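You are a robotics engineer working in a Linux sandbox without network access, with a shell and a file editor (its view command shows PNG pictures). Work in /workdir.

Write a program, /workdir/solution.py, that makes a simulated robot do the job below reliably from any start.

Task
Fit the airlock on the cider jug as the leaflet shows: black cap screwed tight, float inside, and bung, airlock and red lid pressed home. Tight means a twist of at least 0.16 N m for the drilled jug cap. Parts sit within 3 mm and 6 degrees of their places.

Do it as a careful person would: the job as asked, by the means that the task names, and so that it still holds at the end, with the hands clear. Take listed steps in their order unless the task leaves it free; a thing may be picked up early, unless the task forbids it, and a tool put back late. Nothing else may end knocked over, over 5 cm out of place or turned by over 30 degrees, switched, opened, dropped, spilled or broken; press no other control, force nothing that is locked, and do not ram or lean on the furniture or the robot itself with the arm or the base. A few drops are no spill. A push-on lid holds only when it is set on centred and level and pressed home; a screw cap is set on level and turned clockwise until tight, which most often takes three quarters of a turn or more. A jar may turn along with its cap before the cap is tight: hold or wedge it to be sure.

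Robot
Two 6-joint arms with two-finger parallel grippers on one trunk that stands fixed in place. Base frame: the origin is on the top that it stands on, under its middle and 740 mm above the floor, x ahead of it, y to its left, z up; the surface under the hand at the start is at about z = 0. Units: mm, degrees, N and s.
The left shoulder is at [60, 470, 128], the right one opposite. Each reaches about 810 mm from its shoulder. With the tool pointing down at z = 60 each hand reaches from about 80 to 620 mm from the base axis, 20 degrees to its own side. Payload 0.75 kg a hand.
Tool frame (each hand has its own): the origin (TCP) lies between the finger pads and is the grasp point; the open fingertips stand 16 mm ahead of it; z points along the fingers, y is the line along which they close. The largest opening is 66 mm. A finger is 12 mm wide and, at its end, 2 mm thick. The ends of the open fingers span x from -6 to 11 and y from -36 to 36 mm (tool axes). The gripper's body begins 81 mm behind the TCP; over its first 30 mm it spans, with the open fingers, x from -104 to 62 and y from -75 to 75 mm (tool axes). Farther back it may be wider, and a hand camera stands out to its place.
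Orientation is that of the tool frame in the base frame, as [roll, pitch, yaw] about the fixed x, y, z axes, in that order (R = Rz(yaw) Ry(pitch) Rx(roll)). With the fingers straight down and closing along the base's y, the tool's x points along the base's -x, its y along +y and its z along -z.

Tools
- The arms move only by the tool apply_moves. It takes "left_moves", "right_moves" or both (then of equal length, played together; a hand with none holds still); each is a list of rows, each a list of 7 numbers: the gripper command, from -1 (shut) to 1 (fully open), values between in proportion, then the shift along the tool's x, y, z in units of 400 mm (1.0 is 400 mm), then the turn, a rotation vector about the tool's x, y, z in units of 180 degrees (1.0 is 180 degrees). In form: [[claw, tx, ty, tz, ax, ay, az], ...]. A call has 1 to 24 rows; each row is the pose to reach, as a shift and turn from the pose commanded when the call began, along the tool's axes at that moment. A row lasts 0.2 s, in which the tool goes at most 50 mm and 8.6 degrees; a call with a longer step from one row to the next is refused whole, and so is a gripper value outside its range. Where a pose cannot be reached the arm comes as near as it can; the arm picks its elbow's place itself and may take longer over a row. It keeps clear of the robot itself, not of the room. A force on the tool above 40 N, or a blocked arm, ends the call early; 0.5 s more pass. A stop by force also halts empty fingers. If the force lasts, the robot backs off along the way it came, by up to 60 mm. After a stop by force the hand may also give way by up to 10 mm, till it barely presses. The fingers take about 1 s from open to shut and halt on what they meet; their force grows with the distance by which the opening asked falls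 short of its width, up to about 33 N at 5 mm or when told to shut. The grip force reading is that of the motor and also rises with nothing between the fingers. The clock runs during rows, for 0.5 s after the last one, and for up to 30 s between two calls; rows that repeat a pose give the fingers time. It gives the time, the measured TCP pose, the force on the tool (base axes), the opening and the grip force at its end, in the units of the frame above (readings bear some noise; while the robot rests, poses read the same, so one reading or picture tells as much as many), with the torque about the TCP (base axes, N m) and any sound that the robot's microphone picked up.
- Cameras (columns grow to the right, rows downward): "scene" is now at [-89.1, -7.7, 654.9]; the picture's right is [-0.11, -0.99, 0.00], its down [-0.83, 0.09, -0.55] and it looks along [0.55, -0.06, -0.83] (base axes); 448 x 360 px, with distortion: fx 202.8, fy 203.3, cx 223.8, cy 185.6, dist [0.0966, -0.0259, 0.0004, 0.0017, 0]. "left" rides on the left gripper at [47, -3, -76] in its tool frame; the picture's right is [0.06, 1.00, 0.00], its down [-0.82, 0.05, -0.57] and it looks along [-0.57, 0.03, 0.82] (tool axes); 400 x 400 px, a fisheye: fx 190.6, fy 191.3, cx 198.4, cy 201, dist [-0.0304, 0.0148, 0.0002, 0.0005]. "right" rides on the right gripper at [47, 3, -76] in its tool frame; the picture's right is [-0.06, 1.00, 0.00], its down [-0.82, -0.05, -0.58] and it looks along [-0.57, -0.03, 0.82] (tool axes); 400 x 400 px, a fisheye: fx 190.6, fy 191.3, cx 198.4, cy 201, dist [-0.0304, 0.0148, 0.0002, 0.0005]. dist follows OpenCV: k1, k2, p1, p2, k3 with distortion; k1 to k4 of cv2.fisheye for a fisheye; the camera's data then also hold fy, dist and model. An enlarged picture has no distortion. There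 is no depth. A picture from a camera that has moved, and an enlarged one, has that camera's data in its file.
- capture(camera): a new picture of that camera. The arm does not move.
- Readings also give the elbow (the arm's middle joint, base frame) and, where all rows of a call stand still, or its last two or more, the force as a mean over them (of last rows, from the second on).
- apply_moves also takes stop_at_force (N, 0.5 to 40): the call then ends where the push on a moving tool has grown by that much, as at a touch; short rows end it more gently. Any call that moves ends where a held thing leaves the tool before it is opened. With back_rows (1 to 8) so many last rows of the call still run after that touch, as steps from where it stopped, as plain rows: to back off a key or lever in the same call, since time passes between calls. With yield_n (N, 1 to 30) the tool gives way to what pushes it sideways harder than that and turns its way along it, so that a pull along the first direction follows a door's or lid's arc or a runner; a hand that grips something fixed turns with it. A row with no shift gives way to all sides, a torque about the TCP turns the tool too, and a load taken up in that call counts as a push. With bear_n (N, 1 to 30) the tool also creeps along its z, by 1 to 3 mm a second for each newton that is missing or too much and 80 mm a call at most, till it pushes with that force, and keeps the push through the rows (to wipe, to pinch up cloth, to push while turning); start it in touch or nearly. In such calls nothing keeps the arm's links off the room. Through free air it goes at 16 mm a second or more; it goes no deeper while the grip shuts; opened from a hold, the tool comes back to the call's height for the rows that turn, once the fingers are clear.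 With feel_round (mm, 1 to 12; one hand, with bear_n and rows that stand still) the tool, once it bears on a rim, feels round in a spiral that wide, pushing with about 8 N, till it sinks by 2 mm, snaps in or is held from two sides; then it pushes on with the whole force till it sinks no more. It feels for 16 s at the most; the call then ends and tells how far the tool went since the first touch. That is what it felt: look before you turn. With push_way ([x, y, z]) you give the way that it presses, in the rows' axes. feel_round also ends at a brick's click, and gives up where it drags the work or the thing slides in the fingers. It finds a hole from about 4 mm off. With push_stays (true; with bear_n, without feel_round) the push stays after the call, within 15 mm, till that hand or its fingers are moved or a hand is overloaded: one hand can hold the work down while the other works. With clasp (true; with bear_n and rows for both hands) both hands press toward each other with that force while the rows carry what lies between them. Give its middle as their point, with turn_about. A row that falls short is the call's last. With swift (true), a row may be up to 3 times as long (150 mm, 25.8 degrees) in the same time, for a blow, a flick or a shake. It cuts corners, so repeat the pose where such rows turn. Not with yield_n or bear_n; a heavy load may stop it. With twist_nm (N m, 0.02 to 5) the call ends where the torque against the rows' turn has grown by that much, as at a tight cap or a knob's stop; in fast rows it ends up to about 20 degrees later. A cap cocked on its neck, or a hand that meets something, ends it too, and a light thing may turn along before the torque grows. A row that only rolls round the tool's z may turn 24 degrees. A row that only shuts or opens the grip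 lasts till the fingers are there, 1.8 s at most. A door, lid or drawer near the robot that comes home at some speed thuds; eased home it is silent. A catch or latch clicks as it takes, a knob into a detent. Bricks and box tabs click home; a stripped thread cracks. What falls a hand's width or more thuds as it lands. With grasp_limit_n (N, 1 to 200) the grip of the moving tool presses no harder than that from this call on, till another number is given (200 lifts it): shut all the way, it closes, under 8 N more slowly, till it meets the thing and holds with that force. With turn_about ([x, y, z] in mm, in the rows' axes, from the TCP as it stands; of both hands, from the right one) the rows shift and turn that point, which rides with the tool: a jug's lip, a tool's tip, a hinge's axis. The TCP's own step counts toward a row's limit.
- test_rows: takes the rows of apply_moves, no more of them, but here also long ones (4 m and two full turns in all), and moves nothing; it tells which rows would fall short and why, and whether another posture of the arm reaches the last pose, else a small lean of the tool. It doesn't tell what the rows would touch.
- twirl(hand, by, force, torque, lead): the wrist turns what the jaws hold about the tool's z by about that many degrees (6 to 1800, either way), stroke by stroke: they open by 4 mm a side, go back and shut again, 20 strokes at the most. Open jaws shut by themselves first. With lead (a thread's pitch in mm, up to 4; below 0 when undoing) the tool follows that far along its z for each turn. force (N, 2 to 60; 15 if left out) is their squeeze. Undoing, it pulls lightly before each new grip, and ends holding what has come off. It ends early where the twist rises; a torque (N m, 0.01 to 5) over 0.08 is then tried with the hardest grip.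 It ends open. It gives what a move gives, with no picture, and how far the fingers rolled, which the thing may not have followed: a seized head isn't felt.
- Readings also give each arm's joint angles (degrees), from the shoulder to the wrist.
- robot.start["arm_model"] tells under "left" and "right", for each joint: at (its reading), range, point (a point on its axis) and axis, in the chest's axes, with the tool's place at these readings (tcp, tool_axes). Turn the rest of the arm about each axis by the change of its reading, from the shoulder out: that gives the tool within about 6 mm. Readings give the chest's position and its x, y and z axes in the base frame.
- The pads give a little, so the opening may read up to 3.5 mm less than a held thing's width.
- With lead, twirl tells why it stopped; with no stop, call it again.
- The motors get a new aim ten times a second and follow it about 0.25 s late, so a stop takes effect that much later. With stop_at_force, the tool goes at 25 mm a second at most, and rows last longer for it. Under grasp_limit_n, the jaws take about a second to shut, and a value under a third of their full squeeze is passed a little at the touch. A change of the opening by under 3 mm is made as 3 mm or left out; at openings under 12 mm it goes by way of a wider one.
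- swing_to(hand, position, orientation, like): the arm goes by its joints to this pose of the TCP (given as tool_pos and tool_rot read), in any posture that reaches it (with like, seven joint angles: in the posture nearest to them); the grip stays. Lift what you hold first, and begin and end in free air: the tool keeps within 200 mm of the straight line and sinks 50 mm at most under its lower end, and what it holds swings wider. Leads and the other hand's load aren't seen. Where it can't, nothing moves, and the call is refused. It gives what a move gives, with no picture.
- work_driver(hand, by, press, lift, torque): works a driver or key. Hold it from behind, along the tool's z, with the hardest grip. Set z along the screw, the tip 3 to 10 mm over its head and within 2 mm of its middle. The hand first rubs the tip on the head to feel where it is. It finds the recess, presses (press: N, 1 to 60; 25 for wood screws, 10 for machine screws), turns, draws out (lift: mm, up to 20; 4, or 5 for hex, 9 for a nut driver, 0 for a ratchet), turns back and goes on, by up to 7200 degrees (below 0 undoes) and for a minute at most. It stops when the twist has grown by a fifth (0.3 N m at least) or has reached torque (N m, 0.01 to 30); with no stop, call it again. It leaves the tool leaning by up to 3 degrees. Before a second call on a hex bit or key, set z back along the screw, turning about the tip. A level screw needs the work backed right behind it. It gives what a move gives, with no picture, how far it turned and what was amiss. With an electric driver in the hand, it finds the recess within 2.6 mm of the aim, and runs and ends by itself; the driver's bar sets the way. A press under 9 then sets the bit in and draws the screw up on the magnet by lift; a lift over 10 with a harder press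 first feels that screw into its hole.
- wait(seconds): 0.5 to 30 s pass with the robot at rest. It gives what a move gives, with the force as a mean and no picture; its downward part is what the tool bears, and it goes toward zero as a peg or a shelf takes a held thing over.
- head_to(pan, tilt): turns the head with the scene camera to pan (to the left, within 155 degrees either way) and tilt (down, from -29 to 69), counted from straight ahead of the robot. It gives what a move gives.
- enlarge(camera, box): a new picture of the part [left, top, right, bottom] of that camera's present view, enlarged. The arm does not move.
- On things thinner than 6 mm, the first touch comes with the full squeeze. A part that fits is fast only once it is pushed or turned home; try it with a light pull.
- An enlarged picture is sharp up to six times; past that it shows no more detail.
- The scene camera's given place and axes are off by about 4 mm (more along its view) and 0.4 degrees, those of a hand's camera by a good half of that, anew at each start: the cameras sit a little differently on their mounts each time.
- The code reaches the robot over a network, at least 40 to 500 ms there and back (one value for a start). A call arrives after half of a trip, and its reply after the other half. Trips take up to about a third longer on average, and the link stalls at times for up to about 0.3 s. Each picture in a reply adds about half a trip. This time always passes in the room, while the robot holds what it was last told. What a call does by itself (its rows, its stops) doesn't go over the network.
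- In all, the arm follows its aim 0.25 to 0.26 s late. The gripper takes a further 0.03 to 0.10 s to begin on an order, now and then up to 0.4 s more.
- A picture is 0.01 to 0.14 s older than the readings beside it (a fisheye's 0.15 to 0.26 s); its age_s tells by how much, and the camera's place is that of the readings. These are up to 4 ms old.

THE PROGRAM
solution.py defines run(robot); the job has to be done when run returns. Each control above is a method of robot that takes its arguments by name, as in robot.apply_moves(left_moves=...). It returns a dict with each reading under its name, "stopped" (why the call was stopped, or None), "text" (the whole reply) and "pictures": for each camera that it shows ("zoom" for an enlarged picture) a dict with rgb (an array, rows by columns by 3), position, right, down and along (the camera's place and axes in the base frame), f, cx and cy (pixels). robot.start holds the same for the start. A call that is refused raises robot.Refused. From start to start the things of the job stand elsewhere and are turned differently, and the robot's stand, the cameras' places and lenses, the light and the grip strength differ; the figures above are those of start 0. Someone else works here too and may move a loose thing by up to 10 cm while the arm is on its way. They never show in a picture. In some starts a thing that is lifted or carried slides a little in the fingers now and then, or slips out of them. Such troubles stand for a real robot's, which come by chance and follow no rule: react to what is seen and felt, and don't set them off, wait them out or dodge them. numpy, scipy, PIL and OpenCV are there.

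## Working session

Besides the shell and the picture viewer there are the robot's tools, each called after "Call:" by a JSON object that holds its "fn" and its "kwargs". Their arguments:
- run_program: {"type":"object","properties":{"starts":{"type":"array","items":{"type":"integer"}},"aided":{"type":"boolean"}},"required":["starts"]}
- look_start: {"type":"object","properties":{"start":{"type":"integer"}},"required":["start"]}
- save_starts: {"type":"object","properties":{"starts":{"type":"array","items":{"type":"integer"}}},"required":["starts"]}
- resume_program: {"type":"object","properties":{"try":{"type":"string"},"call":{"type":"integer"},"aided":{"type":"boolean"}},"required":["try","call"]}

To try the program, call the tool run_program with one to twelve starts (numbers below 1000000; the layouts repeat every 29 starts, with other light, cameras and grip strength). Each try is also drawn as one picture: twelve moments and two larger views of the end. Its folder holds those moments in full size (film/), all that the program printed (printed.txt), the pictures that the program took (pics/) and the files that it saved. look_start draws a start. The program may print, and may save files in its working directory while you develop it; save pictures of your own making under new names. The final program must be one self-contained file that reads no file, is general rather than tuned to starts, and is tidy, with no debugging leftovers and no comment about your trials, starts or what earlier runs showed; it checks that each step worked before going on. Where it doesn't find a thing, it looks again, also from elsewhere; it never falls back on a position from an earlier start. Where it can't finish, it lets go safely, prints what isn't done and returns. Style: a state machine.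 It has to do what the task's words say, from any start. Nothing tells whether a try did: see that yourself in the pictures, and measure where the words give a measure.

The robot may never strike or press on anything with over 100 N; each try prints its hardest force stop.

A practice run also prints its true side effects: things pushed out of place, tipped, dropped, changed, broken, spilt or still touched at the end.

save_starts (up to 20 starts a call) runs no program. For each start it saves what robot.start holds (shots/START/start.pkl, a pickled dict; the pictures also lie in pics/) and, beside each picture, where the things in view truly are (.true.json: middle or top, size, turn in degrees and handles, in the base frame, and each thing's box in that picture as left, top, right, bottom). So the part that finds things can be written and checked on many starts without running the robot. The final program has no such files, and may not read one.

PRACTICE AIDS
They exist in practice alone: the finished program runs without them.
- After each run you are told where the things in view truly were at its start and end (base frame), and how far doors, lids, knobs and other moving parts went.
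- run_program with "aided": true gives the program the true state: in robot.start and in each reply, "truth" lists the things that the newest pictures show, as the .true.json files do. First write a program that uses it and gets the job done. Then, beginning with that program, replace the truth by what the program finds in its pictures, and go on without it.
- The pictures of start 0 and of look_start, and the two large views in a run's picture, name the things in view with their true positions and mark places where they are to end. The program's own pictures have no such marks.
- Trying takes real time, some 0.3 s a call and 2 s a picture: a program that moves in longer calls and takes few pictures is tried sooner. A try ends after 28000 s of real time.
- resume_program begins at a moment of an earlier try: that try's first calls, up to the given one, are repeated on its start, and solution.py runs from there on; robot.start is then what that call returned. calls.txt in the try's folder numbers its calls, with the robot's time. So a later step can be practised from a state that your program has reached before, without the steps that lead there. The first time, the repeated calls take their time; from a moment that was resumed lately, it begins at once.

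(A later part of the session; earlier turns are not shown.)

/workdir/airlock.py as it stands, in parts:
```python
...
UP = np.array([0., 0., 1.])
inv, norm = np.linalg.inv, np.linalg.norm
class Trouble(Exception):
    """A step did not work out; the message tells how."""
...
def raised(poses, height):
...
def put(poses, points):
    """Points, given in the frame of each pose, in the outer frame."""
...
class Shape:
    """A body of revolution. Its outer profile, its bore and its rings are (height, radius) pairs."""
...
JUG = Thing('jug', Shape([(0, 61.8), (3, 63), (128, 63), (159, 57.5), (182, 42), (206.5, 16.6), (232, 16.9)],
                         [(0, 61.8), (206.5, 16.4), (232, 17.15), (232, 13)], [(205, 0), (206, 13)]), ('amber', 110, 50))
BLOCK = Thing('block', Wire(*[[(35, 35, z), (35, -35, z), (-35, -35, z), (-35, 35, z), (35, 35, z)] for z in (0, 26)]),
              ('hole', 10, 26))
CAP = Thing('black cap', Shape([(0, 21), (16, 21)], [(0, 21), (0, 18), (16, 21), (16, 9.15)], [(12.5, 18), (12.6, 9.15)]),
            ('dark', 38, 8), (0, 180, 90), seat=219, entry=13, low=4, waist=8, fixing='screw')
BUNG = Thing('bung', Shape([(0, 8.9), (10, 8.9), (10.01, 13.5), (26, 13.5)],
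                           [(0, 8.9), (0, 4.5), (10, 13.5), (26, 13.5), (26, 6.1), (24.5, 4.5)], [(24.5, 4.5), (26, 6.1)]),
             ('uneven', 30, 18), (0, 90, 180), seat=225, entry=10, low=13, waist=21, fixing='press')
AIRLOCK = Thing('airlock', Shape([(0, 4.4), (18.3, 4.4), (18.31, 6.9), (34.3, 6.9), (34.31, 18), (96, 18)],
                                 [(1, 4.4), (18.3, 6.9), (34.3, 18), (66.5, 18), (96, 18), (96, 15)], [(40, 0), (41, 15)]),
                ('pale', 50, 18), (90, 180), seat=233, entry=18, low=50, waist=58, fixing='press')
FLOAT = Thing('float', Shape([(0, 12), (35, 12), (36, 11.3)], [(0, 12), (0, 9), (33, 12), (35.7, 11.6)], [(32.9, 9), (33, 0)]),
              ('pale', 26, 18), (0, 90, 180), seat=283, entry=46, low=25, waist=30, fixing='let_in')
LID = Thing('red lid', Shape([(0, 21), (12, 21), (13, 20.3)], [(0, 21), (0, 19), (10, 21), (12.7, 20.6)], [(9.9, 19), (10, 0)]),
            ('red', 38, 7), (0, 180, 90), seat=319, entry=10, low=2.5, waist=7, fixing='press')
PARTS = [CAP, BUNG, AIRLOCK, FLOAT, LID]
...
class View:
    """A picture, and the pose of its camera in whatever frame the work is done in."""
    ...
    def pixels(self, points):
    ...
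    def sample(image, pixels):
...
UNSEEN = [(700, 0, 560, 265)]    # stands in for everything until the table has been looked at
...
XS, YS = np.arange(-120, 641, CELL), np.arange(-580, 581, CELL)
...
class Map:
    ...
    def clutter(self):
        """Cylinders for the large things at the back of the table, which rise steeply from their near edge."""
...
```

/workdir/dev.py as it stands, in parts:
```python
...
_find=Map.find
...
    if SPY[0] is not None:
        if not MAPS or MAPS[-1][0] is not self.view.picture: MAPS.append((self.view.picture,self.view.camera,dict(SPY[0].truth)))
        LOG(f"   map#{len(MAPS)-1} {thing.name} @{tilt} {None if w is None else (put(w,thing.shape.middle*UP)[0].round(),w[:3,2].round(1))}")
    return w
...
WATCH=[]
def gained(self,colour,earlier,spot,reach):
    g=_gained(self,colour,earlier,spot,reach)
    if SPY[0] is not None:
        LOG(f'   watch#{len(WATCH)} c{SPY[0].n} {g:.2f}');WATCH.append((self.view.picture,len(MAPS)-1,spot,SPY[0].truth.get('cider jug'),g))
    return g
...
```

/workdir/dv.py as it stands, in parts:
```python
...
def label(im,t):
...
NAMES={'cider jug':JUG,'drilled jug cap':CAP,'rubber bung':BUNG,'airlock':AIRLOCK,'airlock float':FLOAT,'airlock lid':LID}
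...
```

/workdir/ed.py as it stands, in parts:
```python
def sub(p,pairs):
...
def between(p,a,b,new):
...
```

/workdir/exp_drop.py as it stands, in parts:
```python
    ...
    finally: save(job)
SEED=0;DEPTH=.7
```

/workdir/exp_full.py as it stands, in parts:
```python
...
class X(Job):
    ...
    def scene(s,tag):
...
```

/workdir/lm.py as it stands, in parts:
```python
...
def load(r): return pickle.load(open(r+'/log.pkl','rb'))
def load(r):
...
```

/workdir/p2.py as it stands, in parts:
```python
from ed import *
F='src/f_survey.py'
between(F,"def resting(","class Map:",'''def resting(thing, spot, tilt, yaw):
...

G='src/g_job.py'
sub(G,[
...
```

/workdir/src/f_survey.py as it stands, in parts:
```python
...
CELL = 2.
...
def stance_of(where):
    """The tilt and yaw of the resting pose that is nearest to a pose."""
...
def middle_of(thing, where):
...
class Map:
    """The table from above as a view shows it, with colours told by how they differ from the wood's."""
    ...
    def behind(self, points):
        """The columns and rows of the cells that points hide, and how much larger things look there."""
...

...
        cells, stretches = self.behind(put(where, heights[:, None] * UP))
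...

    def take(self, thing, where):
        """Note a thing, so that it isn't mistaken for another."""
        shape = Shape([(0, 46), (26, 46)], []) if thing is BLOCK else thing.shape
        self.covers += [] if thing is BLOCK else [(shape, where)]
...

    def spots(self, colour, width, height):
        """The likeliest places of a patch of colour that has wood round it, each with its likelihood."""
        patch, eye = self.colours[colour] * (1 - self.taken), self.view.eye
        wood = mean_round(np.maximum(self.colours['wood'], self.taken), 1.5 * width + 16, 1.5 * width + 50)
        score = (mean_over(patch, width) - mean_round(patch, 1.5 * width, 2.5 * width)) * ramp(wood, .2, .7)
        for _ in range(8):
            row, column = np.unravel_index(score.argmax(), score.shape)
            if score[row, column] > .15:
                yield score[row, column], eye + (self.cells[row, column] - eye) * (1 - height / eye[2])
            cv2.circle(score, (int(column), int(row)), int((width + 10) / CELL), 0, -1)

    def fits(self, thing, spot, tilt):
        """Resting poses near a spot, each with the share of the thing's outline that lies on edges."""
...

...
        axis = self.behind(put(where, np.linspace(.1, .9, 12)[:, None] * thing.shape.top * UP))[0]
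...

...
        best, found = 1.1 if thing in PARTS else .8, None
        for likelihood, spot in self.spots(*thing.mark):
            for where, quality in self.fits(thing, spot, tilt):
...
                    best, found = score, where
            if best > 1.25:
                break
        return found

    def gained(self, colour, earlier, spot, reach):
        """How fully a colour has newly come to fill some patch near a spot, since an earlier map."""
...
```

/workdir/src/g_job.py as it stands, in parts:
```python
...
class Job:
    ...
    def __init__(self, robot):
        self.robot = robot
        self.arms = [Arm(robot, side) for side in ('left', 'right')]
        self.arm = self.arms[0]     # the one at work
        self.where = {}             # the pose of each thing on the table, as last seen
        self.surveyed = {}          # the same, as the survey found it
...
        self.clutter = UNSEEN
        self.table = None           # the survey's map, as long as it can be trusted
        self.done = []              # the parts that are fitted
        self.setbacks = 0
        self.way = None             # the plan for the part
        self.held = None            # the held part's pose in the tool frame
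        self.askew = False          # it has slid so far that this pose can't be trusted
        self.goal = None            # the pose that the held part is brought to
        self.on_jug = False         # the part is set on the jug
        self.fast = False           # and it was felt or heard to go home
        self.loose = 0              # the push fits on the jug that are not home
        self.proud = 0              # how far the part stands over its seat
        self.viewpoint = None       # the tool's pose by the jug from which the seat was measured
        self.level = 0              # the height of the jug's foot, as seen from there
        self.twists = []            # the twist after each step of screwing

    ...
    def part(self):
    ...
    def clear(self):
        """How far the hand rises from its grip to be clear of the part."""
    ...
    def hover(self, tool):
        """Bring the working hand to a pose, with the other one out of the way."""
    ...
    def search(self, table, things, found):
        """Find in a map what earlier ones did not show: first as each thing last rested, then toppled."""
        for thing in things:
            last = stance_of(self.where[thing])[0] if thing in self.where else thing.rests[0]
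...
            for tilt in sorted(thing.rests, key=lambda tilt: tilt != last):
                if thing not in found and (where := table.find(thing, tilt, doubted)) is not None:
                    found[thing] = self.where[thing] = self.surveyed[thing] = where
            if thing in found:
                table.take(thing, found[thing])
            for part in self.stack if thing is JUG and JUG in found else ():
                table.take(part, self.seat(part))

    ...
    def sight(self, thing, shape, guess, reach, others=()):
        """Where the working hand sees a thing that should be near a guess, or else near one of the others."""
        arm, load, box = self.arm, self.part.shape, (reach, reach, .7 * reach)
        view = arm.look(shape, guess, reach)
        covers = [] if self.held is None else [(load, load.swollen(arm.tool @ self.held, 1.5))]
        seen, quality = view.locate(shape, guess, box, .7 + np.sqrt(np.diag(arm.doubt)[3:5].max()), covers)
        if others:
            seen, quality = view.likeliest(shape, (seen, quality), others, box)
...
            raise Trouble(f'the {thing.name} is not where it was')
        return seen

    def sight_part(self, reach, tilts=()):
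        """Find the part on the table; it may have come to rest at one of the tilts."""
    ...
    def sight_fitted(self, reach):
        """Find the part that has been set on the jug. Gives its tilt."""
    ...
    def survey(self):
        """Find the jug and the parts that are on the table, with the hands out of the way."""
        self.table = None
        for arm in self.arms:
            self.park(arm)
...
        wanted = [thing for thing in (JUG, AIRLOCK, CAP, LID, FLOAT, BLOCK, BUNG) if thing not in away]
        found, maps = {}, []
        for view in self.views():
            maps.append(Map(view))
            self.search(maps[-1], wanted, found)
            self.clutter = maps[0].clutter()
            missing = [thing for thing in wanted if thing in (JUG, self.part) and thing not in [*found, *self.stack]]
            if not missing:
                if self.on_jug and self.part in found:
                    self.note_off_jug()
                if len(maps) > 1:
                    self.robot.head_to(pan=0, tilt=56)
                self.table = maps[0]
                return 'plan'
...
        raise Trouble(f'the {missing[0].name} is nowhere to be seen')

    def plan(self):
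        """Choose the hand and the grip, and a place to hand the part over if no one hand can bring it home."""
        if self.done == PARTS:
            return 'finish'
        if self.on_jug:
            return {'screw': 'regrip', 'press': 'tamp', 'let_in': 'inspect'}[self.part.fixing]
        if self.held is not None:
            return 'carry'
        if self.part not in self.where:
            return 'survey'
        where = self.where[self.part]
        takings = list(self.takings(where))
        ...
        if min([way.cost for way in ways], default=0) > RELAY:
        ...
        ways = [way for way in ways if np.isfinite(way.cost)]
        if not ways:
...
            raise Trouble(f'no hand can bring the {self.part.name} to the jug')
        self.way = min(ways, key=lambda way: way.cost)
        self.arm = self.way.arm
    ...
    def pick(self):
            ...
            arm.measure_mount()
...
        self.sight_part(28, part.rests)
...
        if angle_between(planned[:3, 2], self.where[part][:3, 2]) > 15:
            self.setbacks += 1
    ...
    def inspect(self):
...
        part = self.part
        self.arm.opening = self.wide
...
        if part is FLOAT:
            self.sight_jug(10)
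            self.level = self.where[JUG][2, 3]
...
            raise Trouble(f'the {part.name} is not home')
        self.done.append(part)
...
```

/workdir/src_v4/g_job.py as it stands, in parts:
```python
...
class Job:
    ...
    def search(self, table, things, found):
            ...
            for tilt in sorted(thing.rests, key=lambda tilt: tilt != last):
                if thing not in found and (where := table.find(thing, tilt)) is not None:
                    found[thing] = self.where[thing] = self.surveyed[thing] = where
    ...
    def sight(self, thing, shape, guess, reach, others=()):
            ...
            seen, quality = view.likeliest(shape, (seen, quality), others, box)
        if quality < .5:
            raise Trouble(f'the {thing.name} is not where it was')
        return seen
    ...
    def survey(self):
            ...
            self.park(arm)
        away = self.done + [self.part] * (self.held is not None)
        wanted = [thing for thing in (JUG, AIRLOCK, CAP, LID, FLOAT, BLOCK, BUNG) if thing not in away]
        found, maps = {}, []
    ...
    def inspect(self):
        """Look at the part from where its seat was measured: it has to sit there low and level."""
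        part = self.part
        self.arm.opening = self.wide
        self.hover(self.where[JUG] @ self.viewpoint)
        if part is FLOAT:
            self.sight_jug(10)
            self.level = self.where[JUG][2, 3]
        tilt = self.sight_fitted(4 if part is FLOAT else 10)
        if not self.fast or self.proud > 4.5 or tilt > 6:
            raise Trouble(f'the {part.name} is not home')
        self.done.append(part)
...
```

```bash
cd /workdir && sleep 420; cat t8.out; python3 - <<'E'
import pickle,numpy as np
R=pickle.load(open('t8.pkl','rb'))
for name in ('black cap','bung','airlock','float','red lid'):
    T=np.array([r[4:9] for r in R if r[1]==name and r[2]],float)
    print(name,len(T),'true min',T.min(0).round(2),'median',np.median(T,0).round(2))
    for r in sorted([r for r in R if r[1]==name and not r[2]],key=lambda r:-r[4])[:9]: print('   ',r[0],r[3],np.round(r[4:9],2),r[9])
E
```

```text
116 117 118 119 120 121 122 123 124 125 126 127 128 129 130 131 132 133 134 135 136 137 138 139 140 141 142 143 144 black cap 29 true min [1.41 0.92 0.8  0.31 1.  ] median [1.51 0.98 0.87 0.67 1.  ]
    144 90 [1.19 0.71 0.46 0.98 0.39] [  6. -34.  21.]
    123 90 [1.18 0.68 0.5  1.   0.35] [ 13. -27.  21.]
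    126 90 [1.17 0.68 0.49 0.98 0.36] [ 12. -20.  21.]
    133 90 [1.17 0.78 0.22 0.99 0.2 ] [ 483. -539.   21.]
    143 90 [1.14 0.65 0.48 1.   0.42] [ 16. -32.  21.]
    132 90 [1.12 0.68 0.53 0.77 0.45] [ 12. -32.  21.]
    121 90 [1.12 0.62 0.5  1.   0.36] [ 11. -27.  21.]
    134 90 [1.12 0.74 0.2  1.   0.25] [124. 531.  21.]
    136 90 [1.11 0.61 0.52 0.98 0.37] [ 17. -24.  21.]
bung 29 true min [1.23 0.73 0.64 0.63 0.96] median [1.41 0.82 0.76 0.93 1.  ]
    129 90 [1.22 0.73 0.62 0.8  0.81] [523. 125.  14.]
    140 90 [1.17 0.73 0.38 0.97 0.44] [ 10. -44.  14.]
    127 90 [1.17 0.64 0.72 0.83 0.88] [606.  -1.  14.]
    144 90 [1.16 0.97 0.42 0.08 0.68] [-114. -234.   14.]
    126 90 [1.14 0.79 0.46 0.56 0.87] [490. 264.  14.]
    137 90 [1.14 0.94 0.39 0.14 0.65] [-115. -239.   14.]
    137 90 [1.11 0.92 0.4  0.13 0.66] [-115. -334.   14.]
    127 90 [1.1  0.58 0.64 0.9  0.53] [544. 155.  14.]
    137 90 [1.1  0.71 0.38 0.78 0.42] [-10. -41.  14.]
airlock 29 true min [1.32 0.69 0.7  1.   0.87] median [1.42 0.8  0.8  1.   1.  ]
    131 90 [1.18 0.64 0.67 0.91 0.55] [445. 116.  18.]
    144 90 [1.09 0.55 0.61 1.   0.6 ] [348. 140.  18.]
    137 90 [1.09 0.59 0.73 0.68 0.54] [541.   8.  18.]
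    132 90 [1.06 0.53 0.57 1.   0.46] [434. 249.  18.]
    139 90 [1.03 0.53 0.5  0.99 0.38] [571. 110.  18.]
    121 90 [1.03 0.51 0.55 1.   0.4 ] [557.  66.  18.]
    129 90 [1.03 0.58 0.61 0.69 0.69] [556. 153.  18.]
    122 90 [1.02 0.53 0.49 0.99 0.55] [480. 304.  18.]
    119 90 [1.02 0.52 0.5  1.   0.39] [498. 287.  18.]
float 29 true min [1.52 0.86 0.85 0.93 0.99] median [1.63 0.96 0.91 1.   1.  ]
    126 90 [1.41 1.   0.28 1.   0.79] [ 488. -327.   12.]
    126 90 [1.4  0.93 0.67 0.68 0.87] [497. 259.  12.]
    137 90 [1.39 0.88 0.6  0.9  0.56] [602.  86.  12.]
    142 90 [1.31 0.91 0.26 1.   0.92] [ 381. -176.   12.]
    129 90 [1.23 0.77 0.63 0.68 0.73] [533. 131.  12.]
    117 90 [1.22 0.81 0.27 1.   0.49] [523. 279.  12.]
    118 90 [1.2  0.67 0.58 1.   0.54] [503.  58.  12.]
    126 0 [1.2  0.64 0.67 0.99 0.73] [501. 259.  18.]
    117 90 [1.2  0.66 0.58 1.   0.51] [492. 128.  12.]
red lid 29 true min [1.55 0.89 0.8  1.   0.99] median [1.64 0.97 0.93 1.   1.  ]
    129 90 [1.03 0.61 0.38 0.9  0.54] [581. 186.  21.]
    129 180 [1.02 0.61 0.38 0.87 0.56] [598. 191.   6.]
    135 0 [1.01 0.63 0.22 1.   0.4 ] [545.  14.   6.]
    135 90 [0.97 0.58 0.22 1.   0.4 ] [533.  13.  21.]
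    130 0 [0.95 0.57 0.22 1.   0.54] [606. 196.   6.]
    130 90 [0.95 0.58 0.22 0.95 0.54] [585. 190.  21.]
    129 0 [0.95 0.54 0.38 0.86 0.53] [597. 190.   6.]
    135 180 [0.91 0.52 0.22 1.   0.41] [545.  16.   6.]
```

```bash
cd /workdir && python3 - <<'E'
from ed import *
between('src/f_survey.py',"    def take(","    def spots(",'''    def hidden_by(self, shape, where, margin):
        """The cells that a shape hides, with `margin` mm round it."""
        heights, hidden = np.linspace(0, shape.top, 30), np.zeros_like(self.taken)
        cells, stretches = self.behind(put(where, heights[:, None] * UP))
        for cell, radius in zip(cells.astype(int).tolist(), (np.interp(heights, *shape.outer.T) + margin) * stretches / CELL):
            cv2.circle(hidden, cell, int(radius), 1, -1)
        return hidden

    def take(self, thing, where):
        """Note a thing, so that it isn't mistaken for another."""
        shape = Shape([(0, 46), (26, 46)], []) if thing is BLOCK else thing.shape
        self.covers += [] if thing is BLOCK else [(shape, where)]
        self.taken |= self.hidden_by(shape, where, 2)

''')
between('src/f_survey.py',"    def find(","    def gained(",'''    def looks(self, thing, where):
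        """A score for a pose: the thing's colour should fill it, and a part should have wood round it."""
        axis = self.behind(put(where, np.linspace(.1, .9, 12)[:, None] * thing.shape.top * UP))[0]
        score = .3 * View.sample(self.colours[thing.mark[0]].astype(np.float32), axis[None]).mean()
        if thing in PARTS:
            ring = self.hidden_by(thing.shape, where, 16) > self.hidden_by(thing.shape, where, 5)
            score -= 1.5 * max(0, .8 - np.maximum(self.colours['wood'], self.taken)[ring].sum() / (ring.sum() + 1))
        return score

    def find(self, thing, tilt, doubted):
        """The pose of a thing that rests on the table at a tilt, away from the doubted spots; or None."""
        best, found = 1.1 if thing in PARTS else .8, None
        for likelihood, spot in self.spots(*thing.mark):
            for where, quality in self.fits(thing, spot, tilt):
                score = quality * (quality > .45) + .4 * likelihood + self.looks(thing, where)
                if score > best and all(norm(middle_of(thing, where) - other) > 18 for other in doubted):
                    best, found = score, where
            if best > 1.25:
                break
        return found

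''')
sub('src/g_job.py',[
("""        self.clutter = UNSEEN
""","""        self.doubted = []           # spots where the survey saw the part, but the hand could not
        self.clutter = UNSEEN
"""),
("""            last = stance_of(self.where[thing])[0] if thing in self.where else thing.rests[0]
""","""            last = stance_of(self.where[thing])[0] if thing in self.where else thing.rests[0]
            doubted = self.doubted if thing is self.part else []
"""),
("table.find(thing, tilt))","table.find(thing, tilt, doubted))"),
("""        if quality < .5:
            raise Trouble(f'the {thing.name} is not where it was')""","""        if quality < (.58 if others else .5):
            raise Trouble(f'the {thing.name} is not where it was')"""),
("""        away = self.done + [self.part] * (self.held is not None)
""","""        away = self.done + [self.part] * (self.held is not None or self.on_jug and self.setbacks < 2)
"""),
("""        raise Trouble(f'the {missing[0].name} is nowhere to be seen')""","""        self.doubted.clear()
        raise Trouble(f'the {missing[0].name} is nowhere to be seen')"""),
("""        if not ways:
""","""        if not ways:
            self.doubted.append(middle_of(self.part, where))
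"""),
("""        self.sight_part(28, part.rests)
""","""        self.doubted.append(middle_of(part, planned))
        self.sight_part(28, part.rests)
        self.doubted.clear()
"""),
('''        """Look at the part from where its seat was measured: it has to sit there low and level."""''',
 '''        """Look at the part from where its seat was measured, or a little higher: it has to sit low and level."""'''),
("        self.hover(self.where[JUG] @ self.viewpoint)\n","        self.hover(raised(self.where[JUG] @ self.viewpoint, 8 * (self.setbacks % 3)))\n"),
("""        tilt = self.sight_fitted(4 if part is FLOAT else 10)
        if not self.fast or self.proud > 4.5 or tilt > 6:
""","""        tilt = self.sight_fitted(5 if part is FLOAT else 10)
        if not self.fast or self.proud > (8 if part is FLOAT else 4.5) or tilt > 6:
"""),
])
sub('dev.py',[("def find(self,thing,tilt):\n    w=_find(self,thing,tilt)","def find(self,thing,tilt,doubted):\n    w=_find(self,thing,tilt,doubted)")])
E
./build.sh; grep -n "self.proud" src/g_job.py; cat > t10.py <<'E'
from dv import *
INV={v:k for k,v in NAMES.items()}
for run in sys.argv[1:]:
    L=load(run)
    for k,(pic,cam,truth) in enumerate(L['maps'][:7]):
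        if len(pic['rgb'][0])<500: continue
        m=Map(View(pic,cam));out=[];t0=time.process_time()
        for th in (JUG,AIRLOCK,CAP,LID,FLOAT,BLOCK,BUNG):
            tr=truth.get(INV.get(th))
            if th in PARTS and (tr is None or tr['centre'][2]>100): continue
            w=None
            for tilt in th.rests:
                if w is None: w=m.find(th,tilt,[])
            if w is not None: m.take(th,w)
            if th is JUG and w is not None:
                for p in PARTS:
                    if truth.get(INV[p],{'centre':[0,0,0]})['centre'][2]>200: m.take(p,raised(w,p.seat))
            if tr: out.append(f"{th.name[-4:]}:{'NONE' if w is None else str(round(norm((middle_of(th,w)-tr['centre'])[:2])))+'@'+str(stance_of(w)[0])}/{tr['tilt']}")
        print(run[-3:],k,*out,f'{time.process_time()-t0:.0f}s',flush=True)
E
timeout 500 python3 t10.py runs/022*
```

```text
76:        self.proud = 0              # how far the part stands over its seat
280:        seen = self.sight(part, IN_STACK[part], raised(self.seat(part), self.proud), reach)
282:        self.proud = z - part.shape.top - part.seat - self.level
484:        self.proud = self.height()
507:        self.hover(raised(self.seat(self.part) @ grip, self.proud + self.clear + 3))
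510:        arm.settle(raised(self.goal @ grip, self.proud + over))
511:        self.held = inv(arm.tool) @ raised(self.goal, self.proud) if not over else inv(grip)
516:        self.proud = max(self.height(), 0)
517:        if self.listen() > 0 and self.proud > self.part.entry / 2:
543:        self.fast, self.proud = True, 0
556:        if not self.fast or self.proud > (8 if part is FLOAT else 4.5) or tilt > 6:
159 0 jug:4@0/0 lock:5@90/90  cap:5@0/0  lid:6@0/0 loat:5@0/0 bung:5@0/0 2s
159 1 jug:4@0/0 lock:5@90/90  cap:5@0/0  lid:6@0/0 loat:5@0/0 bung:5@0/0 2s
159 2 jug:5@0/0 lock:5@90/90  lid:6@0/0 loat:5@0/0 bung:4@0/0 3s
159 3 jug:7@0/0 lock:5@90/90  lid:6@0/0 loat:5@0/0 3s
159 4 jug:6@0/0  lid:6@0/0 loat:14@0/89 2s
159 5 jug:7@0/0  lid:6@0/0 1s
159 6 jug:6@0/0  lid:6@0/0 2s
161 0 jug:3@0/0 lock:3@90/90  cap:2@0/0  lid:2@0/0 loat:3@0/0 bung:4@0/0 4s
161 1 jug:3@0/0 lock:3@90/90  cap:3@0/0  lid:2@0/0 loat:3@0/0 bung:4@0/0 4s
161 2 jug:3@0/0 lock:2@90/90  lid:2@0/0 loat:3@0/0 bung:3@90/90 5s
161 3 jug:7@0/0 lock:2@90/90  lid:2@0/0 loat:3@0/0 4s
161 4 jug:3@0/0  lid:2@0/0 loat:4@90/89 3s
161 5 jug:3@0/0  lid:2@0/0 2s
161 6 jug:3@0/0  lid:2@0/0 2s
162 0 jug:11@0/0 lock:9@90/90  cap:9@0/0  lid:10@0/0 loat:8@0/0 bung:14@0/0 3s
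162 1 jug:11@0/0 lock:9@90/90  cap:10@0/0  lid:10@0/0 loat:8@0/0 bung:14@0/0 3s
162 2 jug:11@0/0 lock:9@90/90  lid:10@0/0 loat:8@0/0 bung:12@0/180 3s
162 3 jug:11@0/0 lock:9@90/90  lid:10@0/0 loat:8@0/0 bung:9@90/90 4s
162 4 jug:19@0/0 lock:9@90/90  lid:10@0/0 loat:8@0/0 3s
162 5 jug:11@0/0  lid:10@0/0 loat:8@0/0 2s
162 6 jug:11@0/0  lid:10@0/0 loat:8@0/0 2s
164 0 jug:2@0/0 lock:1@90/90  cap:2@0/0  lid:4@0/0 loat:2@0/0 bung:2@0/0 3s
164 1 jug:2@0/0 lock:1@90/90  cap:2@0/0  lid:3@0/0 loat:2@0/0 bung:2@0/0 4s
164 2 jug:3@0/0 lock:1@90/90  lid:3@0/0 loat:2@0/0 bung:3@90/90 5s
164 3 jug:3@0/0 lock:2@90/90  lid:4@0/0 loat:2@0/0 3s
164 4 jug:3@0/0  lid:3@0/0 loat:2@0/0 2s
164 5 jug:3@0/0  lid:3@0/0 loat:7@0/89 2s
164 6 jug:3@0/0  lid:3@0/0 2s
165 0 jug:12@0/0 lock:13@90/90  cap:12@0/0  lid:12@0/0 loat:13@0/0 bung:15@0/0 3s
165 1 jug:11@0/0 lock:12@90/90  cap:11@0/0  lid:12@0/0 loat:13@0/0 bung:15@0/0 3s
165 2 jug:11@0/0 lock:12@90/90  cap:11@0/0  lid:12@0/0 loat:13@0/0 bung:15@0/0 3s
165 3 jug:11@0/0 lock:12@90/90  lid:12@0/0 loat:13@0/0 bung:14@0/0 3s
165 4 jug:24@0/0 lock:12@90/90  lid:12@0/0 loat:13@0/0 3s
165 5 jug:11@0/0  lid:12@0/0 loat:14@0/0 2s
165 6 jug:11@0/0  lid:12@0/0 2s
166 0 jug:7@0/0 lock:7@90/90  cap:8@0/0  lid:5@0/0 loat:7@0/0 bung:11@0/0 3s
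166 1 jug:12@0/0 lock:7@90/90  cap:8@0/0  lid:5@0/0 loat:7@0/0 bung:11@0/0 3s
166 2 jug:12@0/0 lock:7@90/90  lid:5@0/0 loat:7@0/0 bung:6@0/90 3s
166 3 jug:12@0/0 lock:7@90/90  lid:5@0/0 loat:7@0/0 bung:10@0/90 3s
166 4 jug:14@0/0 lock:6@90/90  lid:5@0/0 loat:7@0/0 3s
166 5 jug:14@0/0  lid:5@0/0 loat:11@0/89 2s
166 6 jug:14@0/0  lid:5@0/0 1s
```

```bash
cd /workdir && sed -i 's/^SEED=0;DEPTH=.7/SEED=1;DEPTH=.8/' exp_drop.py && cp exp_drop.py solution.py && python3 -c "import airlock"
```

```text
(no output)
```

Call:
{"fn": "run_program", "kwargs": {"starts": [167,168,169,171,172,173], "aided": true}}

```text
start 167: the program ran to its end; ended at 782 s after 424 calls; force stops 0; side effects: none; picture: runs/023_start167/film.png
truly, at the start (base frame, mm): cider jug middle [333.0, 111.0, 116.0], turned -84.0 degrees; airlock float middle [315.0, -172.0, 18.0], turned 13.0 degrees; drilled jug cap middle [68.0, 182.0, 8.0], turned -135.0 degrees; rubber bung middle [415.0, 236.0, 13.0], turned 51.0 degrees; airlock middle [163.0, 26.0, 18.0], turned 35.0 degrees; airlock lid middle [93.0, -103.0, 7.0], turned -61.0 degrees; leaflet middle [568.0, 376.0, 133.0], turned -85.0 degrees; scrumpy bottle middle [620.0, -550.0, 125.0], turned -101.0 degrees; scrumpy bottle middle [640.0, -450.0, 125.0], turned -76.0 degrees
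truly, at the end (base frame, mm): cider jug middle [333.0, 111.0, 116.0], turned -84.0 degrees; airlock float middle [315.0, -172.0, 18.0], turned 13.0 degrees; drilled jug cap middle [333.0, 111.0, 227.0], turned -100.0 degrees; rubber bung middle [466.0, 217.0, 13.0], turned -44.0 degrees; airlock middle [163.0, 26.0, 18.0], turned 35.0 degrees; airlock lid middle [93.0, -103.0, 7.0], turned -61.0 degrees
   DROPPED black cap from [ 71. 183.  76.]
carry: the black cap is not in the fingers
   DROPPED bung from [412. 241.  87.]
carry: the bung is not in the fingers
plan: no hand can bring the bung to the jug
survey: the bung is nowhere to be seen
survey: the bung is nowhere to be seen
plan: no hand can bring the bung to the jug
survey: the bung is nowhere to be seen
plan: no hand can bring the bung to the jug
survey: the bung is nowhere to be seen
survey: the bung is nowhere to be seen
plan: no hand can bring the bung to the jug
survey: the bung is nowhere to be seen
Not fitted: bung, airlock, float, red lid.

start 168: the program ran to its end; ended at 662 s after 302 calls; force stops 0; side effects: none; picture: runs/023_start168/film.png
truly, at the start (base frame, mm): cider jug middle [377.0, -375.0, 116.0], turned -166.0 degrees; airlock float middle [397.0, -134.0, 18.0], turned -133.0 degrees; drilled jug cap middle [151.0, 149.0, 8.0], turned -166.0 degrees; rubber bung middle [340.0, -50.0, 13.0], turned 180.0 degrees; airlock middle [399.0, 101.0, 18.0], turned 97.0 degrees; airlock lid middle [217.0, 61.0, 7.0], turned -1.0 degrees; airlock block middle [250.0, -220.0, 13.0], turned -90.0 degrees; leaflet middle [647.0, 274.0, 133.0], turned -86.0 degrees
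truly, at the end (base frame, mm): cider jug middle [377.0, -375.0, 116.0], turned -166.0 degrees; airlock float middle [397.0, -134.0, 18.0], turned -133.0 degrees; drilled jug cap middle [561.0, 59.0, 22.0], turned 11.0 degrees; rubber bung middle [340.0, -50.0, 13.0], turned 180.0 degrees; airlock middle [399.0, 101.0, 18.0], turned 97.0 degrees; airlock lid middle [217.0, 61.0, 7.0], turned -1.0 degrees
   !! call 27 heard thud
   DROPPED black cap from [ 335. -153.  288.]
carry: the black cap is not in the fingers
survey: the black cap is nowhere to be seen
survey: the black cap is nowhere to be seen
survey: the black cap is nowhere to be seen
survey: the black cap is nowhere to be seen
survey: the black cap is nowhere to be seen
survey: the black cap is nowhere to be seen
survey: the black cap is nowhere to be seen
survey: the black cap is nowhere to be seen
survey: the black cap is nowhere to be seen
survey: the black cap is nowhere to be seen
Not fitted: black cap, bung, airlock, float, red lid.

start 169: the program ran to its end; ended at 813 s after 532 calls; force stops 0; side effects: none; picture: runs/023_start169/film.png
truly, at the start (base frame, mm): cider jug middle [190.0, 18.0, 116.0], turned 64.0 degrees; airlock float middle [305.0, -136.0, 18.0], turned 115.0 degrees; drilled jug cap middle [327.0, 153.0, 8.0], turned -52.0 degrees; rubber bung middle [100.0, 225.0, 13.0], turned -127.0 degrees; airlock middle [357.0, -227.0, 18.0], turned 111.0 degrees; airlock lid middle [270.0, -282.0, 7.0], turned 40.0 degrees; airlock block middle [150.0, -220.0, 13.0], turned -90.0 degrees; leaflet middle [531.0, 224.0, 133.0], turned -82.0 degrees
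truly, at the end (base frame, mm): cider jug middle [190.0, 18.0, 116.0], turned 63.0 degrees; airlock float middle [188.0, 17.0, 301.0], turned 19.0 degrees; drilled jug cap middle [190.0, 18.0, 227.0], turned 18.0 degrees; rubber bung middle [190.0, 18.0, 238.0], turned -117.0 degrees; airlock middle [190.0, 18.0, 282.0], turned -170.0 degrees; airlock lid middle [190.0, 18.0, 326.0], turned -15.0 degrees; scrumpy bottle middle [570.0, -650.0, 125.0], turned -101.0 degrees
   DROPPED black cap from [325. 148.  76.]
carry: the black cap is not in the fingers
   DROPPED bung from [107. 222.  88.]
carry: the bung is not in the fingers
   !! call 274 heard thud
   MOVED c275 airlock [443.0, -135.0, 19.0]->[476.0, -89.0, 18.0]
   DROPPED airlock from [ 383. -205.  135.]
carry: the airlock is not in the fingers
   DROPPED float from [ 299. -143.   97.]
carry: the float is not in the fingers
   DROPPED red lid from [ 274. -280.   85.]
carry: the red lid is not in the fingers
The airlock is fitted.

start 171: the program ran to its end; ended at 743 s after 614 calls; force stops 0; side effects: none; picture: runs/023_start171/film.png
truly, at the start (base frame, mm): cider jug middle [169.0, -128.0, 116.0], turned -175.0 degrees; airlock float middle [317.0, -51.0, 18.0], turned 12.0 degrees; drilled jug cap middle [221.0, 112.0, 8.0], turned 109.0 degrees; rubber bung middle [301.0, -103.0, 13.0], turned 108.0 degrees; airlock middle [375.0, -145.0, 18.0], turned 87.0 degrees; airlock lid middle [364.0, -275.0, 7.0], turned 124.0 degrees; airlock block middle [200.0, -270.0, 13.0], turned -90.0 degrees; leaflet middle [572.0, 115.0, 133.0], turned -80.0 degrees
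truly, at the end (base frame, mm): cider jug middle [169.0, -128.0, 116.0], turned -175.0 degrees; airlock float middle [170.0, -127.0, 301.0], turned -44.0 degrees; drilled jug cap middle [169.0, -128.0, 227.0], turned 63.0 degrees; rubber bung middle [169.0, -128.0, 238.0], turned -58.0 degrees; airlock middle [169.0, -128.0, 282.0], turned -87.0 degrees; airlock lid middle [169.0, -128.0, 326.0], turned -145.0 degrees
   DROPPED black cap from [217. 118.  76.]
carry: the black cap is not in the fingers
   DROPPED bung from [301. -98.  91.]
carry: the bung is not in the fingers
   DROPPED airlock from [ 372. -155.   78.]
carry: the airlock is not in the fingers
   DROPPED float from [319. -52.  97.]
carry: the float is not in the fingers
   DROPPED red lid from [ 358. -271.   76.]
carry: the red lid is not in the fingers
The airlock is fitted.

start 172: the program ran to its end; ended at 930 s after 679 calls; force stops 0; side effects: none; picture: runs/023_start172/film.png
truly, at the start (base frame, mm): cider jug middle [332.0, -14.0, 116.0], turned -162.0 degrees; airlock float middle [260.0, -305.0, 18.0], turned 94.0 degrees; drilled jug cap middle [399.0, 133.0, 8.0], turned 74.0 degrees; rubber bung middle [122.0, 49.0, 13.0], turned 29.0 degrees; airlock middle [475.0, -230.0, 18.0], turned 77.0 degrees; airlock lid middle [56.0, -134.0, 7.0], turned 69.0 degrees; airlock block middle [250.0, -220.0, 13.0], turned -90.0 degrees; leaflet middle [591.0, 222.0, 133.0], turned -102.0 degrees
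truly, at the end (base frame, mm): cider jug middle [330.0, -15.0, 116.0], turned -165.0 degrees; airlock float middle [329.0, -16.0, 301.0], turned 13.0 degrees; drilled jug cap middle [330.0, -15.0, 227.0], turned 33.0 degrees; rubber bung middle [330.0, -15.0, 238.0], turned 24.0 degrees; airlock middle [330.0, -15.0, 282.0], turned -96.0 degrees; airlock lid middle [330.0, -15.0, 326.0], turned 151.0 degrees
   DROPPED black cap from [386. 129.  80.]
carry: the black cap is not in the fingers
   MOVED c55 drilled jug cap [403.0, 140.0, 8.0]->[409.0, 210.0, 8.0]
pick: the black cap is not where it was
   DROPPED bung from [118.  42.  88.]
carry: the bung is not in the fingers
   !! call 360 heard thud
   DROPPED airlock from [ 440. -221.  135.]
carry: the airlock is not in the fingers
   !! call 454 heard thud
   DROPPED float from [ 251. -210.  225.]
carry: the float is not in the fingers
   MOVED c490 airlock float [199.0, -210.0, 75.0]->[188.0, -191.0, 73.0]
   MOVED c494 airlock float [177.0, -173.0, 71.0]->[164.0, -157.0, 70.0]
   MOVED c496 airlock float [164.0, -156.0, 70.0]->[155.0, -146.0, 68.0]
inspect: the float is not where it was
   DROPPED red lid from [  54. -133.   75.]
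carry: the red lid is not in the fingers
The airlock is fitted.

start 173: the program ran to its end; ended at 739 s after 478 calls; force stops 0; side effects: none; picture: runs/023_start173/film.png
truly, at the start (base frame, mm): cider jug middle [261.0, -6.0, 116.0], turned 84.0 degrees; airlock float middle [-4.0, -252.0, 18.0], turned 46.0 degrees; drilled jug cap middle [148.0, -64.0, 8.0], turned -69.0 degrees; rubber bung middle [289.0, 122.0, 13.0], turned -156.0 degrees; airlock middle [317.0, -299.0, 18.0], turned 65.0 degrees; airlock lid middle [284.0, -194.0, 7.0], turned -106.0 degrees; leaflet middle [461.0, 305.0, 133.0], turned -95.0 degrees; scrumpy bottle middle [590.0, -550.0, 125.0], turned -76.0 degrees; scrumpy bottle middle [570.0, -650.0, 125.0], turned -101.0 degrees; airlock block middle [150.0, -220.0, 13.0], turned -90.0 degrees
truly, at the end (base frame, mm): cider jug middle [261.0, -7.0, 116.0], turned 79.0 degrees; airlock float middle [-4.0, -252.0, 18.0], turned 46.0 degrees; drilled jug cap middle [261.0, -7.0, 227.0], turned -20.0 degrees; rubber bung middle [261.0, -7.0, 238.0], turned 133.0 degrees; airlock middle [209.0, -249.0, 18.0], turned 149.0 degrees; airlock lid middle [284.0, -194.0, 7.0], turned -106.0 degrees; scrumpy bottle middle [570.0, -650.0, 125.0], turned -101.0 degrees
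   DROPPED black cap from [144. -64.  80.]
carry: the black cap is not in the fingers
   DROPPED bung from [287. 128.  85.]
carry: the bung is not in the fingers
   MOVED c293 airlock [248.0, -273.0, 18.0]->[209.0, -249.0, 18.0]
   DROPPED airlock from [ 313. -312.   80.]
carry: the airlock is not in the fingers
plan: no hand can bring the airlock to the jug
plan: no hand can bring the airlock to the jug
survey: the airlock is nowhere to be seen
plan: no hand can bring the airlock to the jug
survey: the airlock is nowhere to be seen
plan: no hand can bring the airlock to the jug
survey: the airlock is nowhere to be seen
plan: no hand can bring the airlock to the jug
plan: no hand can bring the airlock to the jug
survey: the airlock is nowhere to be seen
Not fitted: airlock, float, red lid.
```

```bash
cd /workdir && grep -E "map#.* (bung)" runs/023_start167/log.txt | sed -n '1,14p' | cut -c1-130; grep -E "map#.* (airlock|block)" runs/023_start173/log.txt | sed -n '7,20p' | cut -c1-130; cat > t11.py <<'E'
from dv import *
ims=[]
for a in sys.argv[1:]:
    run,k=a.split(':');pic,cam,truth=load('runs/'+run)['maps'][int(k)]
    m=Map(View(pic,cam))
    for th in (JUG,AIRLOCK,CAP,LID,FLOAT,BLOCK,BUNG):
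        for tilt in th.rests:
            w=m.find(th,tilt,[])
            if w is not None: m.take(th,w);break
    v=View(pic,cam);px=v.pixels(m.cells);im=v.sample(v.rgb,px).copy()
    for x,y,r,top in m.clutter(): cv2.circle(im,(int((y-YS[0])/CELL),int((x-XS[0])/CELL)),int(r/CELL),(0,int(top*.9),255),1)
    ims.append(label(np.ascontiguousarray(cv2.resize(im[::-1,::-1],None,fx=1.3,fy=1.3)),a))
tiles(ims,2)
E
python3 t11.py 023_start167:2 023_start168:1 023_start173:4 023_start169:3
```

```text
   map#0 bung @0 (array([414., 238.,  13.]), array([0., 0., 1.]))
   map#1 bung @0 (array([414., 238.,  13.]), array([0., 0., 1.]))
   map#2 bung @0 None
   map#2 bung @90 None
   map#2 bung @180 None
   map#3 bung @0 None
   map#3 bung @90 (array([469., 220.,  14.]), array([0.7, 0.8, 0. ]))
   map#4 bung @90 None
   map#4 bung @0 None
   map#4 bung @180 None
   map#5 bung @90 None
   map#5 bung @0 None
   map#5 bung @180 None
   map#6 bung @90 None
   map#3 airlock @90 (array([ 208., -245.,   18.]), array([-0.5, -0.8,  0. ]))
   map#3 block @0 (array([ 149., -217.,    0.]), array([0., 0., 1.]))
   map#4 airlock @90 (array([ 191., -275.,   18.]), array([0.5, 0.9, 0. ]))
   map#4 block @0 (array([ 149., -217.,    0.]), array([0., 0., 1.]))
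   map#5 airlock @90 None
   map#5 airlock @180 None
   map#5 block @0 (array([ 149., -217.,    0.]), array([0., 0., 1.]))
   map#6 airlock @90 None
   map#6 airlock @180 None
   map#7 airlock @90 None
   map#7 airlock @180 None
   map#8 airlock @90 None
   map#8 airlock @180 None
   map#9 airlock @90 None
```

View /workdir/pics/m.png

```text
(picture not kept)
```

```bash
cd /workdir && grep -H MOVED runs/0{18,19,21,22,23}*/log.txt | sed -E 's#runs/##; s#/log.txt: *MOVED##' | cut -c1-120; python3 - <<'E'
import json,glob
print(json.load(open(sorted(glob.glob('/workdir/shots/22/pics/*scene.true.json'))[0])))
E
```

```text
018_start1 c12 cider jug [323.0, 226.0, 116.0]->[385.0, 197.0, 116.0]
018_start25 c12 cider jug [246.0, 326.0, 116.0]->[194.0, 248.0, 116.0]
018_start25 c302 airlock lid [111.0, -303.0, 62.0]->[291.0, -3.0, 62.0]
018_start4 c251 airlock [249.0, 6.0, 18.0]->[205.0, 29.0, 18.0]
018_start4 c252 airlock [205.0, 29.0, 18.0]->[179.0, 33.0, 18.0]
019_start1 c375 airlock lid [287.0, -357.0, 61.0]->[428.0, 19.0, 60.0]
019_start1 c377 airlock lid [429.0, 19.0, 60.0]->[401.0, 87.0, 62.0]
019_start1 c379 airlock lid [401.0, 88.0, 62.0]->[395.0, 101.0, 64.0]
019_start150 c232 airlock [334.0, -287.0, 18.0]->[336.0, -342.0, 18.0]
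019_start150 c233 airlock [336.0, -342.0, 18.0]->[337.0, -383.0, 18.0]
019_start153 c12 cider jug [356.0, -164.0, 116.0]->[320.0, -205.0, 116.0]
019_start153 c14 cider jug [320.0, -206.0, 116.0]->[309.0, -219.0, 116.0]
019_start154 c16 drilled jug cap [273.0, 351.0, 8.0]->[338.0, 338.0, 8.0]
019_start155 c162 rubber bung [117.0, -41.0, 13.0]->[173.0, -30.0, 14.0]
019_start156 c258 airlock [159.0, 8.0, 18.0]->[210.0, 19.0, 18.0]
019_start156 c405 airlock lid [322.0, -55.0, 60.0]->[308.0, -9.0, 61.0]
019_start157 c325 airlock float [141.0, -211.0, 18.0]->[149.0, -181.0, 18.0]
019_start157 c326 airlock float [149.0, -181.0, 18.0]->[157.0, -152.0, 18.0]
019_start157 c327 airlock float [157.0, -152.0, 18.0]->[165.0, -120.0, 18.0]
019_start158 c20 drilled jug cap [148.0, 185.0, 8.0]->[179.0, 224.0, 8.0]
019_start158 c21 drilled jug cap [179.0, 224.0, 8.0]->[209.0, 262.0, 8.0]
019_start25 c232 airlock [281.0, -355.0, 70.0]->[236.0, 98.0, 69.0]
021_start155 c173 rubber bung [107.0, -43.0, 13.0]->[115.0, -5.0, 13.0]
021_start155 c174 rubber bung [115.0, -5.0, 13.0]->[119.0, 15.0, 13.0]
021_start155 c175 rubber bung [119.0, 15.0, 13.0]->[123.0, 28.0, 13.0]
022_start162 c39 cider jug [369.0, 131.0, 116.0]->[420.0, 136.0, 116.0]
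022_start162 c237 rubber bung [309.0, 422.0, 67.0]->[307.0, 357.0, 69.0]
022_start165 c12 cider jug [261.0, 58.0, 116.0]->[227.0, 8.0, 116.0]
022_start165 c13 cider jug [227.0, 8.0, 116.0]->[208.0, -19.0, 116.0]
023_start169 c275 airlock [443.0, -135.0, 19.0]->[476.0, -89.0, 18.0]
023_start172 c55 drilled jug cap [403.0, 140.0, 8.0]->[409.0, 210.0, 8.0]
023_start172 c490 airlock float [199.0, -210.0, 75.0]->[188.0, -191.0, 73.0]
023_start172 c494 airlock float [177.0, -173.0, 71.0]->[164.0, -157.0, 70.0]
023_start172 c496 airlock float [164.0, -156.0, 70.0]->[155.0, -146.0, 68.0]
023_start173 c293 airlock [248.0, -273.0, 18.0]->[209.0, -249.0, 18.0]
{'time_s': 0.0, 'things': [{'name': 'cider jug', 'centre': [333.0, 111.0, 116.0], 'size': [126.0, 126.0, 232.0], 'yaw': -84.0, 'tilt': 0, 'foot_top_z': [0.0, 232.0], 'box': [224, 136, 262, 195]}, {'name': 'airlock float', 'centre': [315.0, -172.0, 18.0], 'size': [24.0, 24.0, 36.0], 'yaw': 13.0, 'tilt': 0, 'foot_top_z': [0.0, 36.0], 'box': [309, 201, 320, 211]}, {'name': 'drilled jug cap', 'centre': [68.0, 182.0, 8.0], 'size': [42.0, 42.0, 16.0], 'yaw': -135.0, 'tilt': 0, 'foot_top_z': [0.0, 16.0], 'box': [189, 230, 203, 244]}, {'name': 'rubber bung', 'centre': [415.0, 236.0, 13.0], 'size': [27.0, 27.0, 26.0], 'yaw': 51.0, 'tilt': 0, 'foot_top_z': [0.0, 26.0], 'box': [214, 153, 221, 161]}, {'name': 'airlock', 'centre': [163.0, 26.0, 18.0], 'size': [36.0, 36.0, 96.0], 'yaw': 35.0, 'tilt': 90, 'foot_top_z': [0.0, 36.0], 'box': [243, 213, 259, 242]}, {'name': 'airlock lid', 'centre': [93.0, -103.0, 7.0], 'size': [42.0, 42.0, 13.0], 'yaw': -61.0, 'tilt': 0, 'foot_top_z': [0.0, 13.0], 'box': [275, 254, 290, 270]}, {'name': 'leaflet', 'centre': [568.0, 376.0, 133.0], 'size': [420.0, 193.0, 265.0], 'yaw': -85.0, 'tilt': 0, 'foot_top_z':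 [0.0, 265.0], 'box': [150, 55, 255, 149]}, {'name': 'scrumpy bottle', 'centre': [620.0, -550.0, 125.0], 'size': [68.0, 68.0, 250.0], 'yaw': -101.0, 'tilt': 0, 'foot_top_z': [0.0, 250.0], 'box': [416, 137, 461, 180]}, {'name': 'scrumpy bottle', 'centre': [640.0, -450.0, 125.0], 'size': [68.0, 68.0, 250.0], 'yaw': -76.0, 'tilt': 0, 'foot_top_z': [0.0, 250.0], 'box': [386, 105, 461, 168]}]}
```

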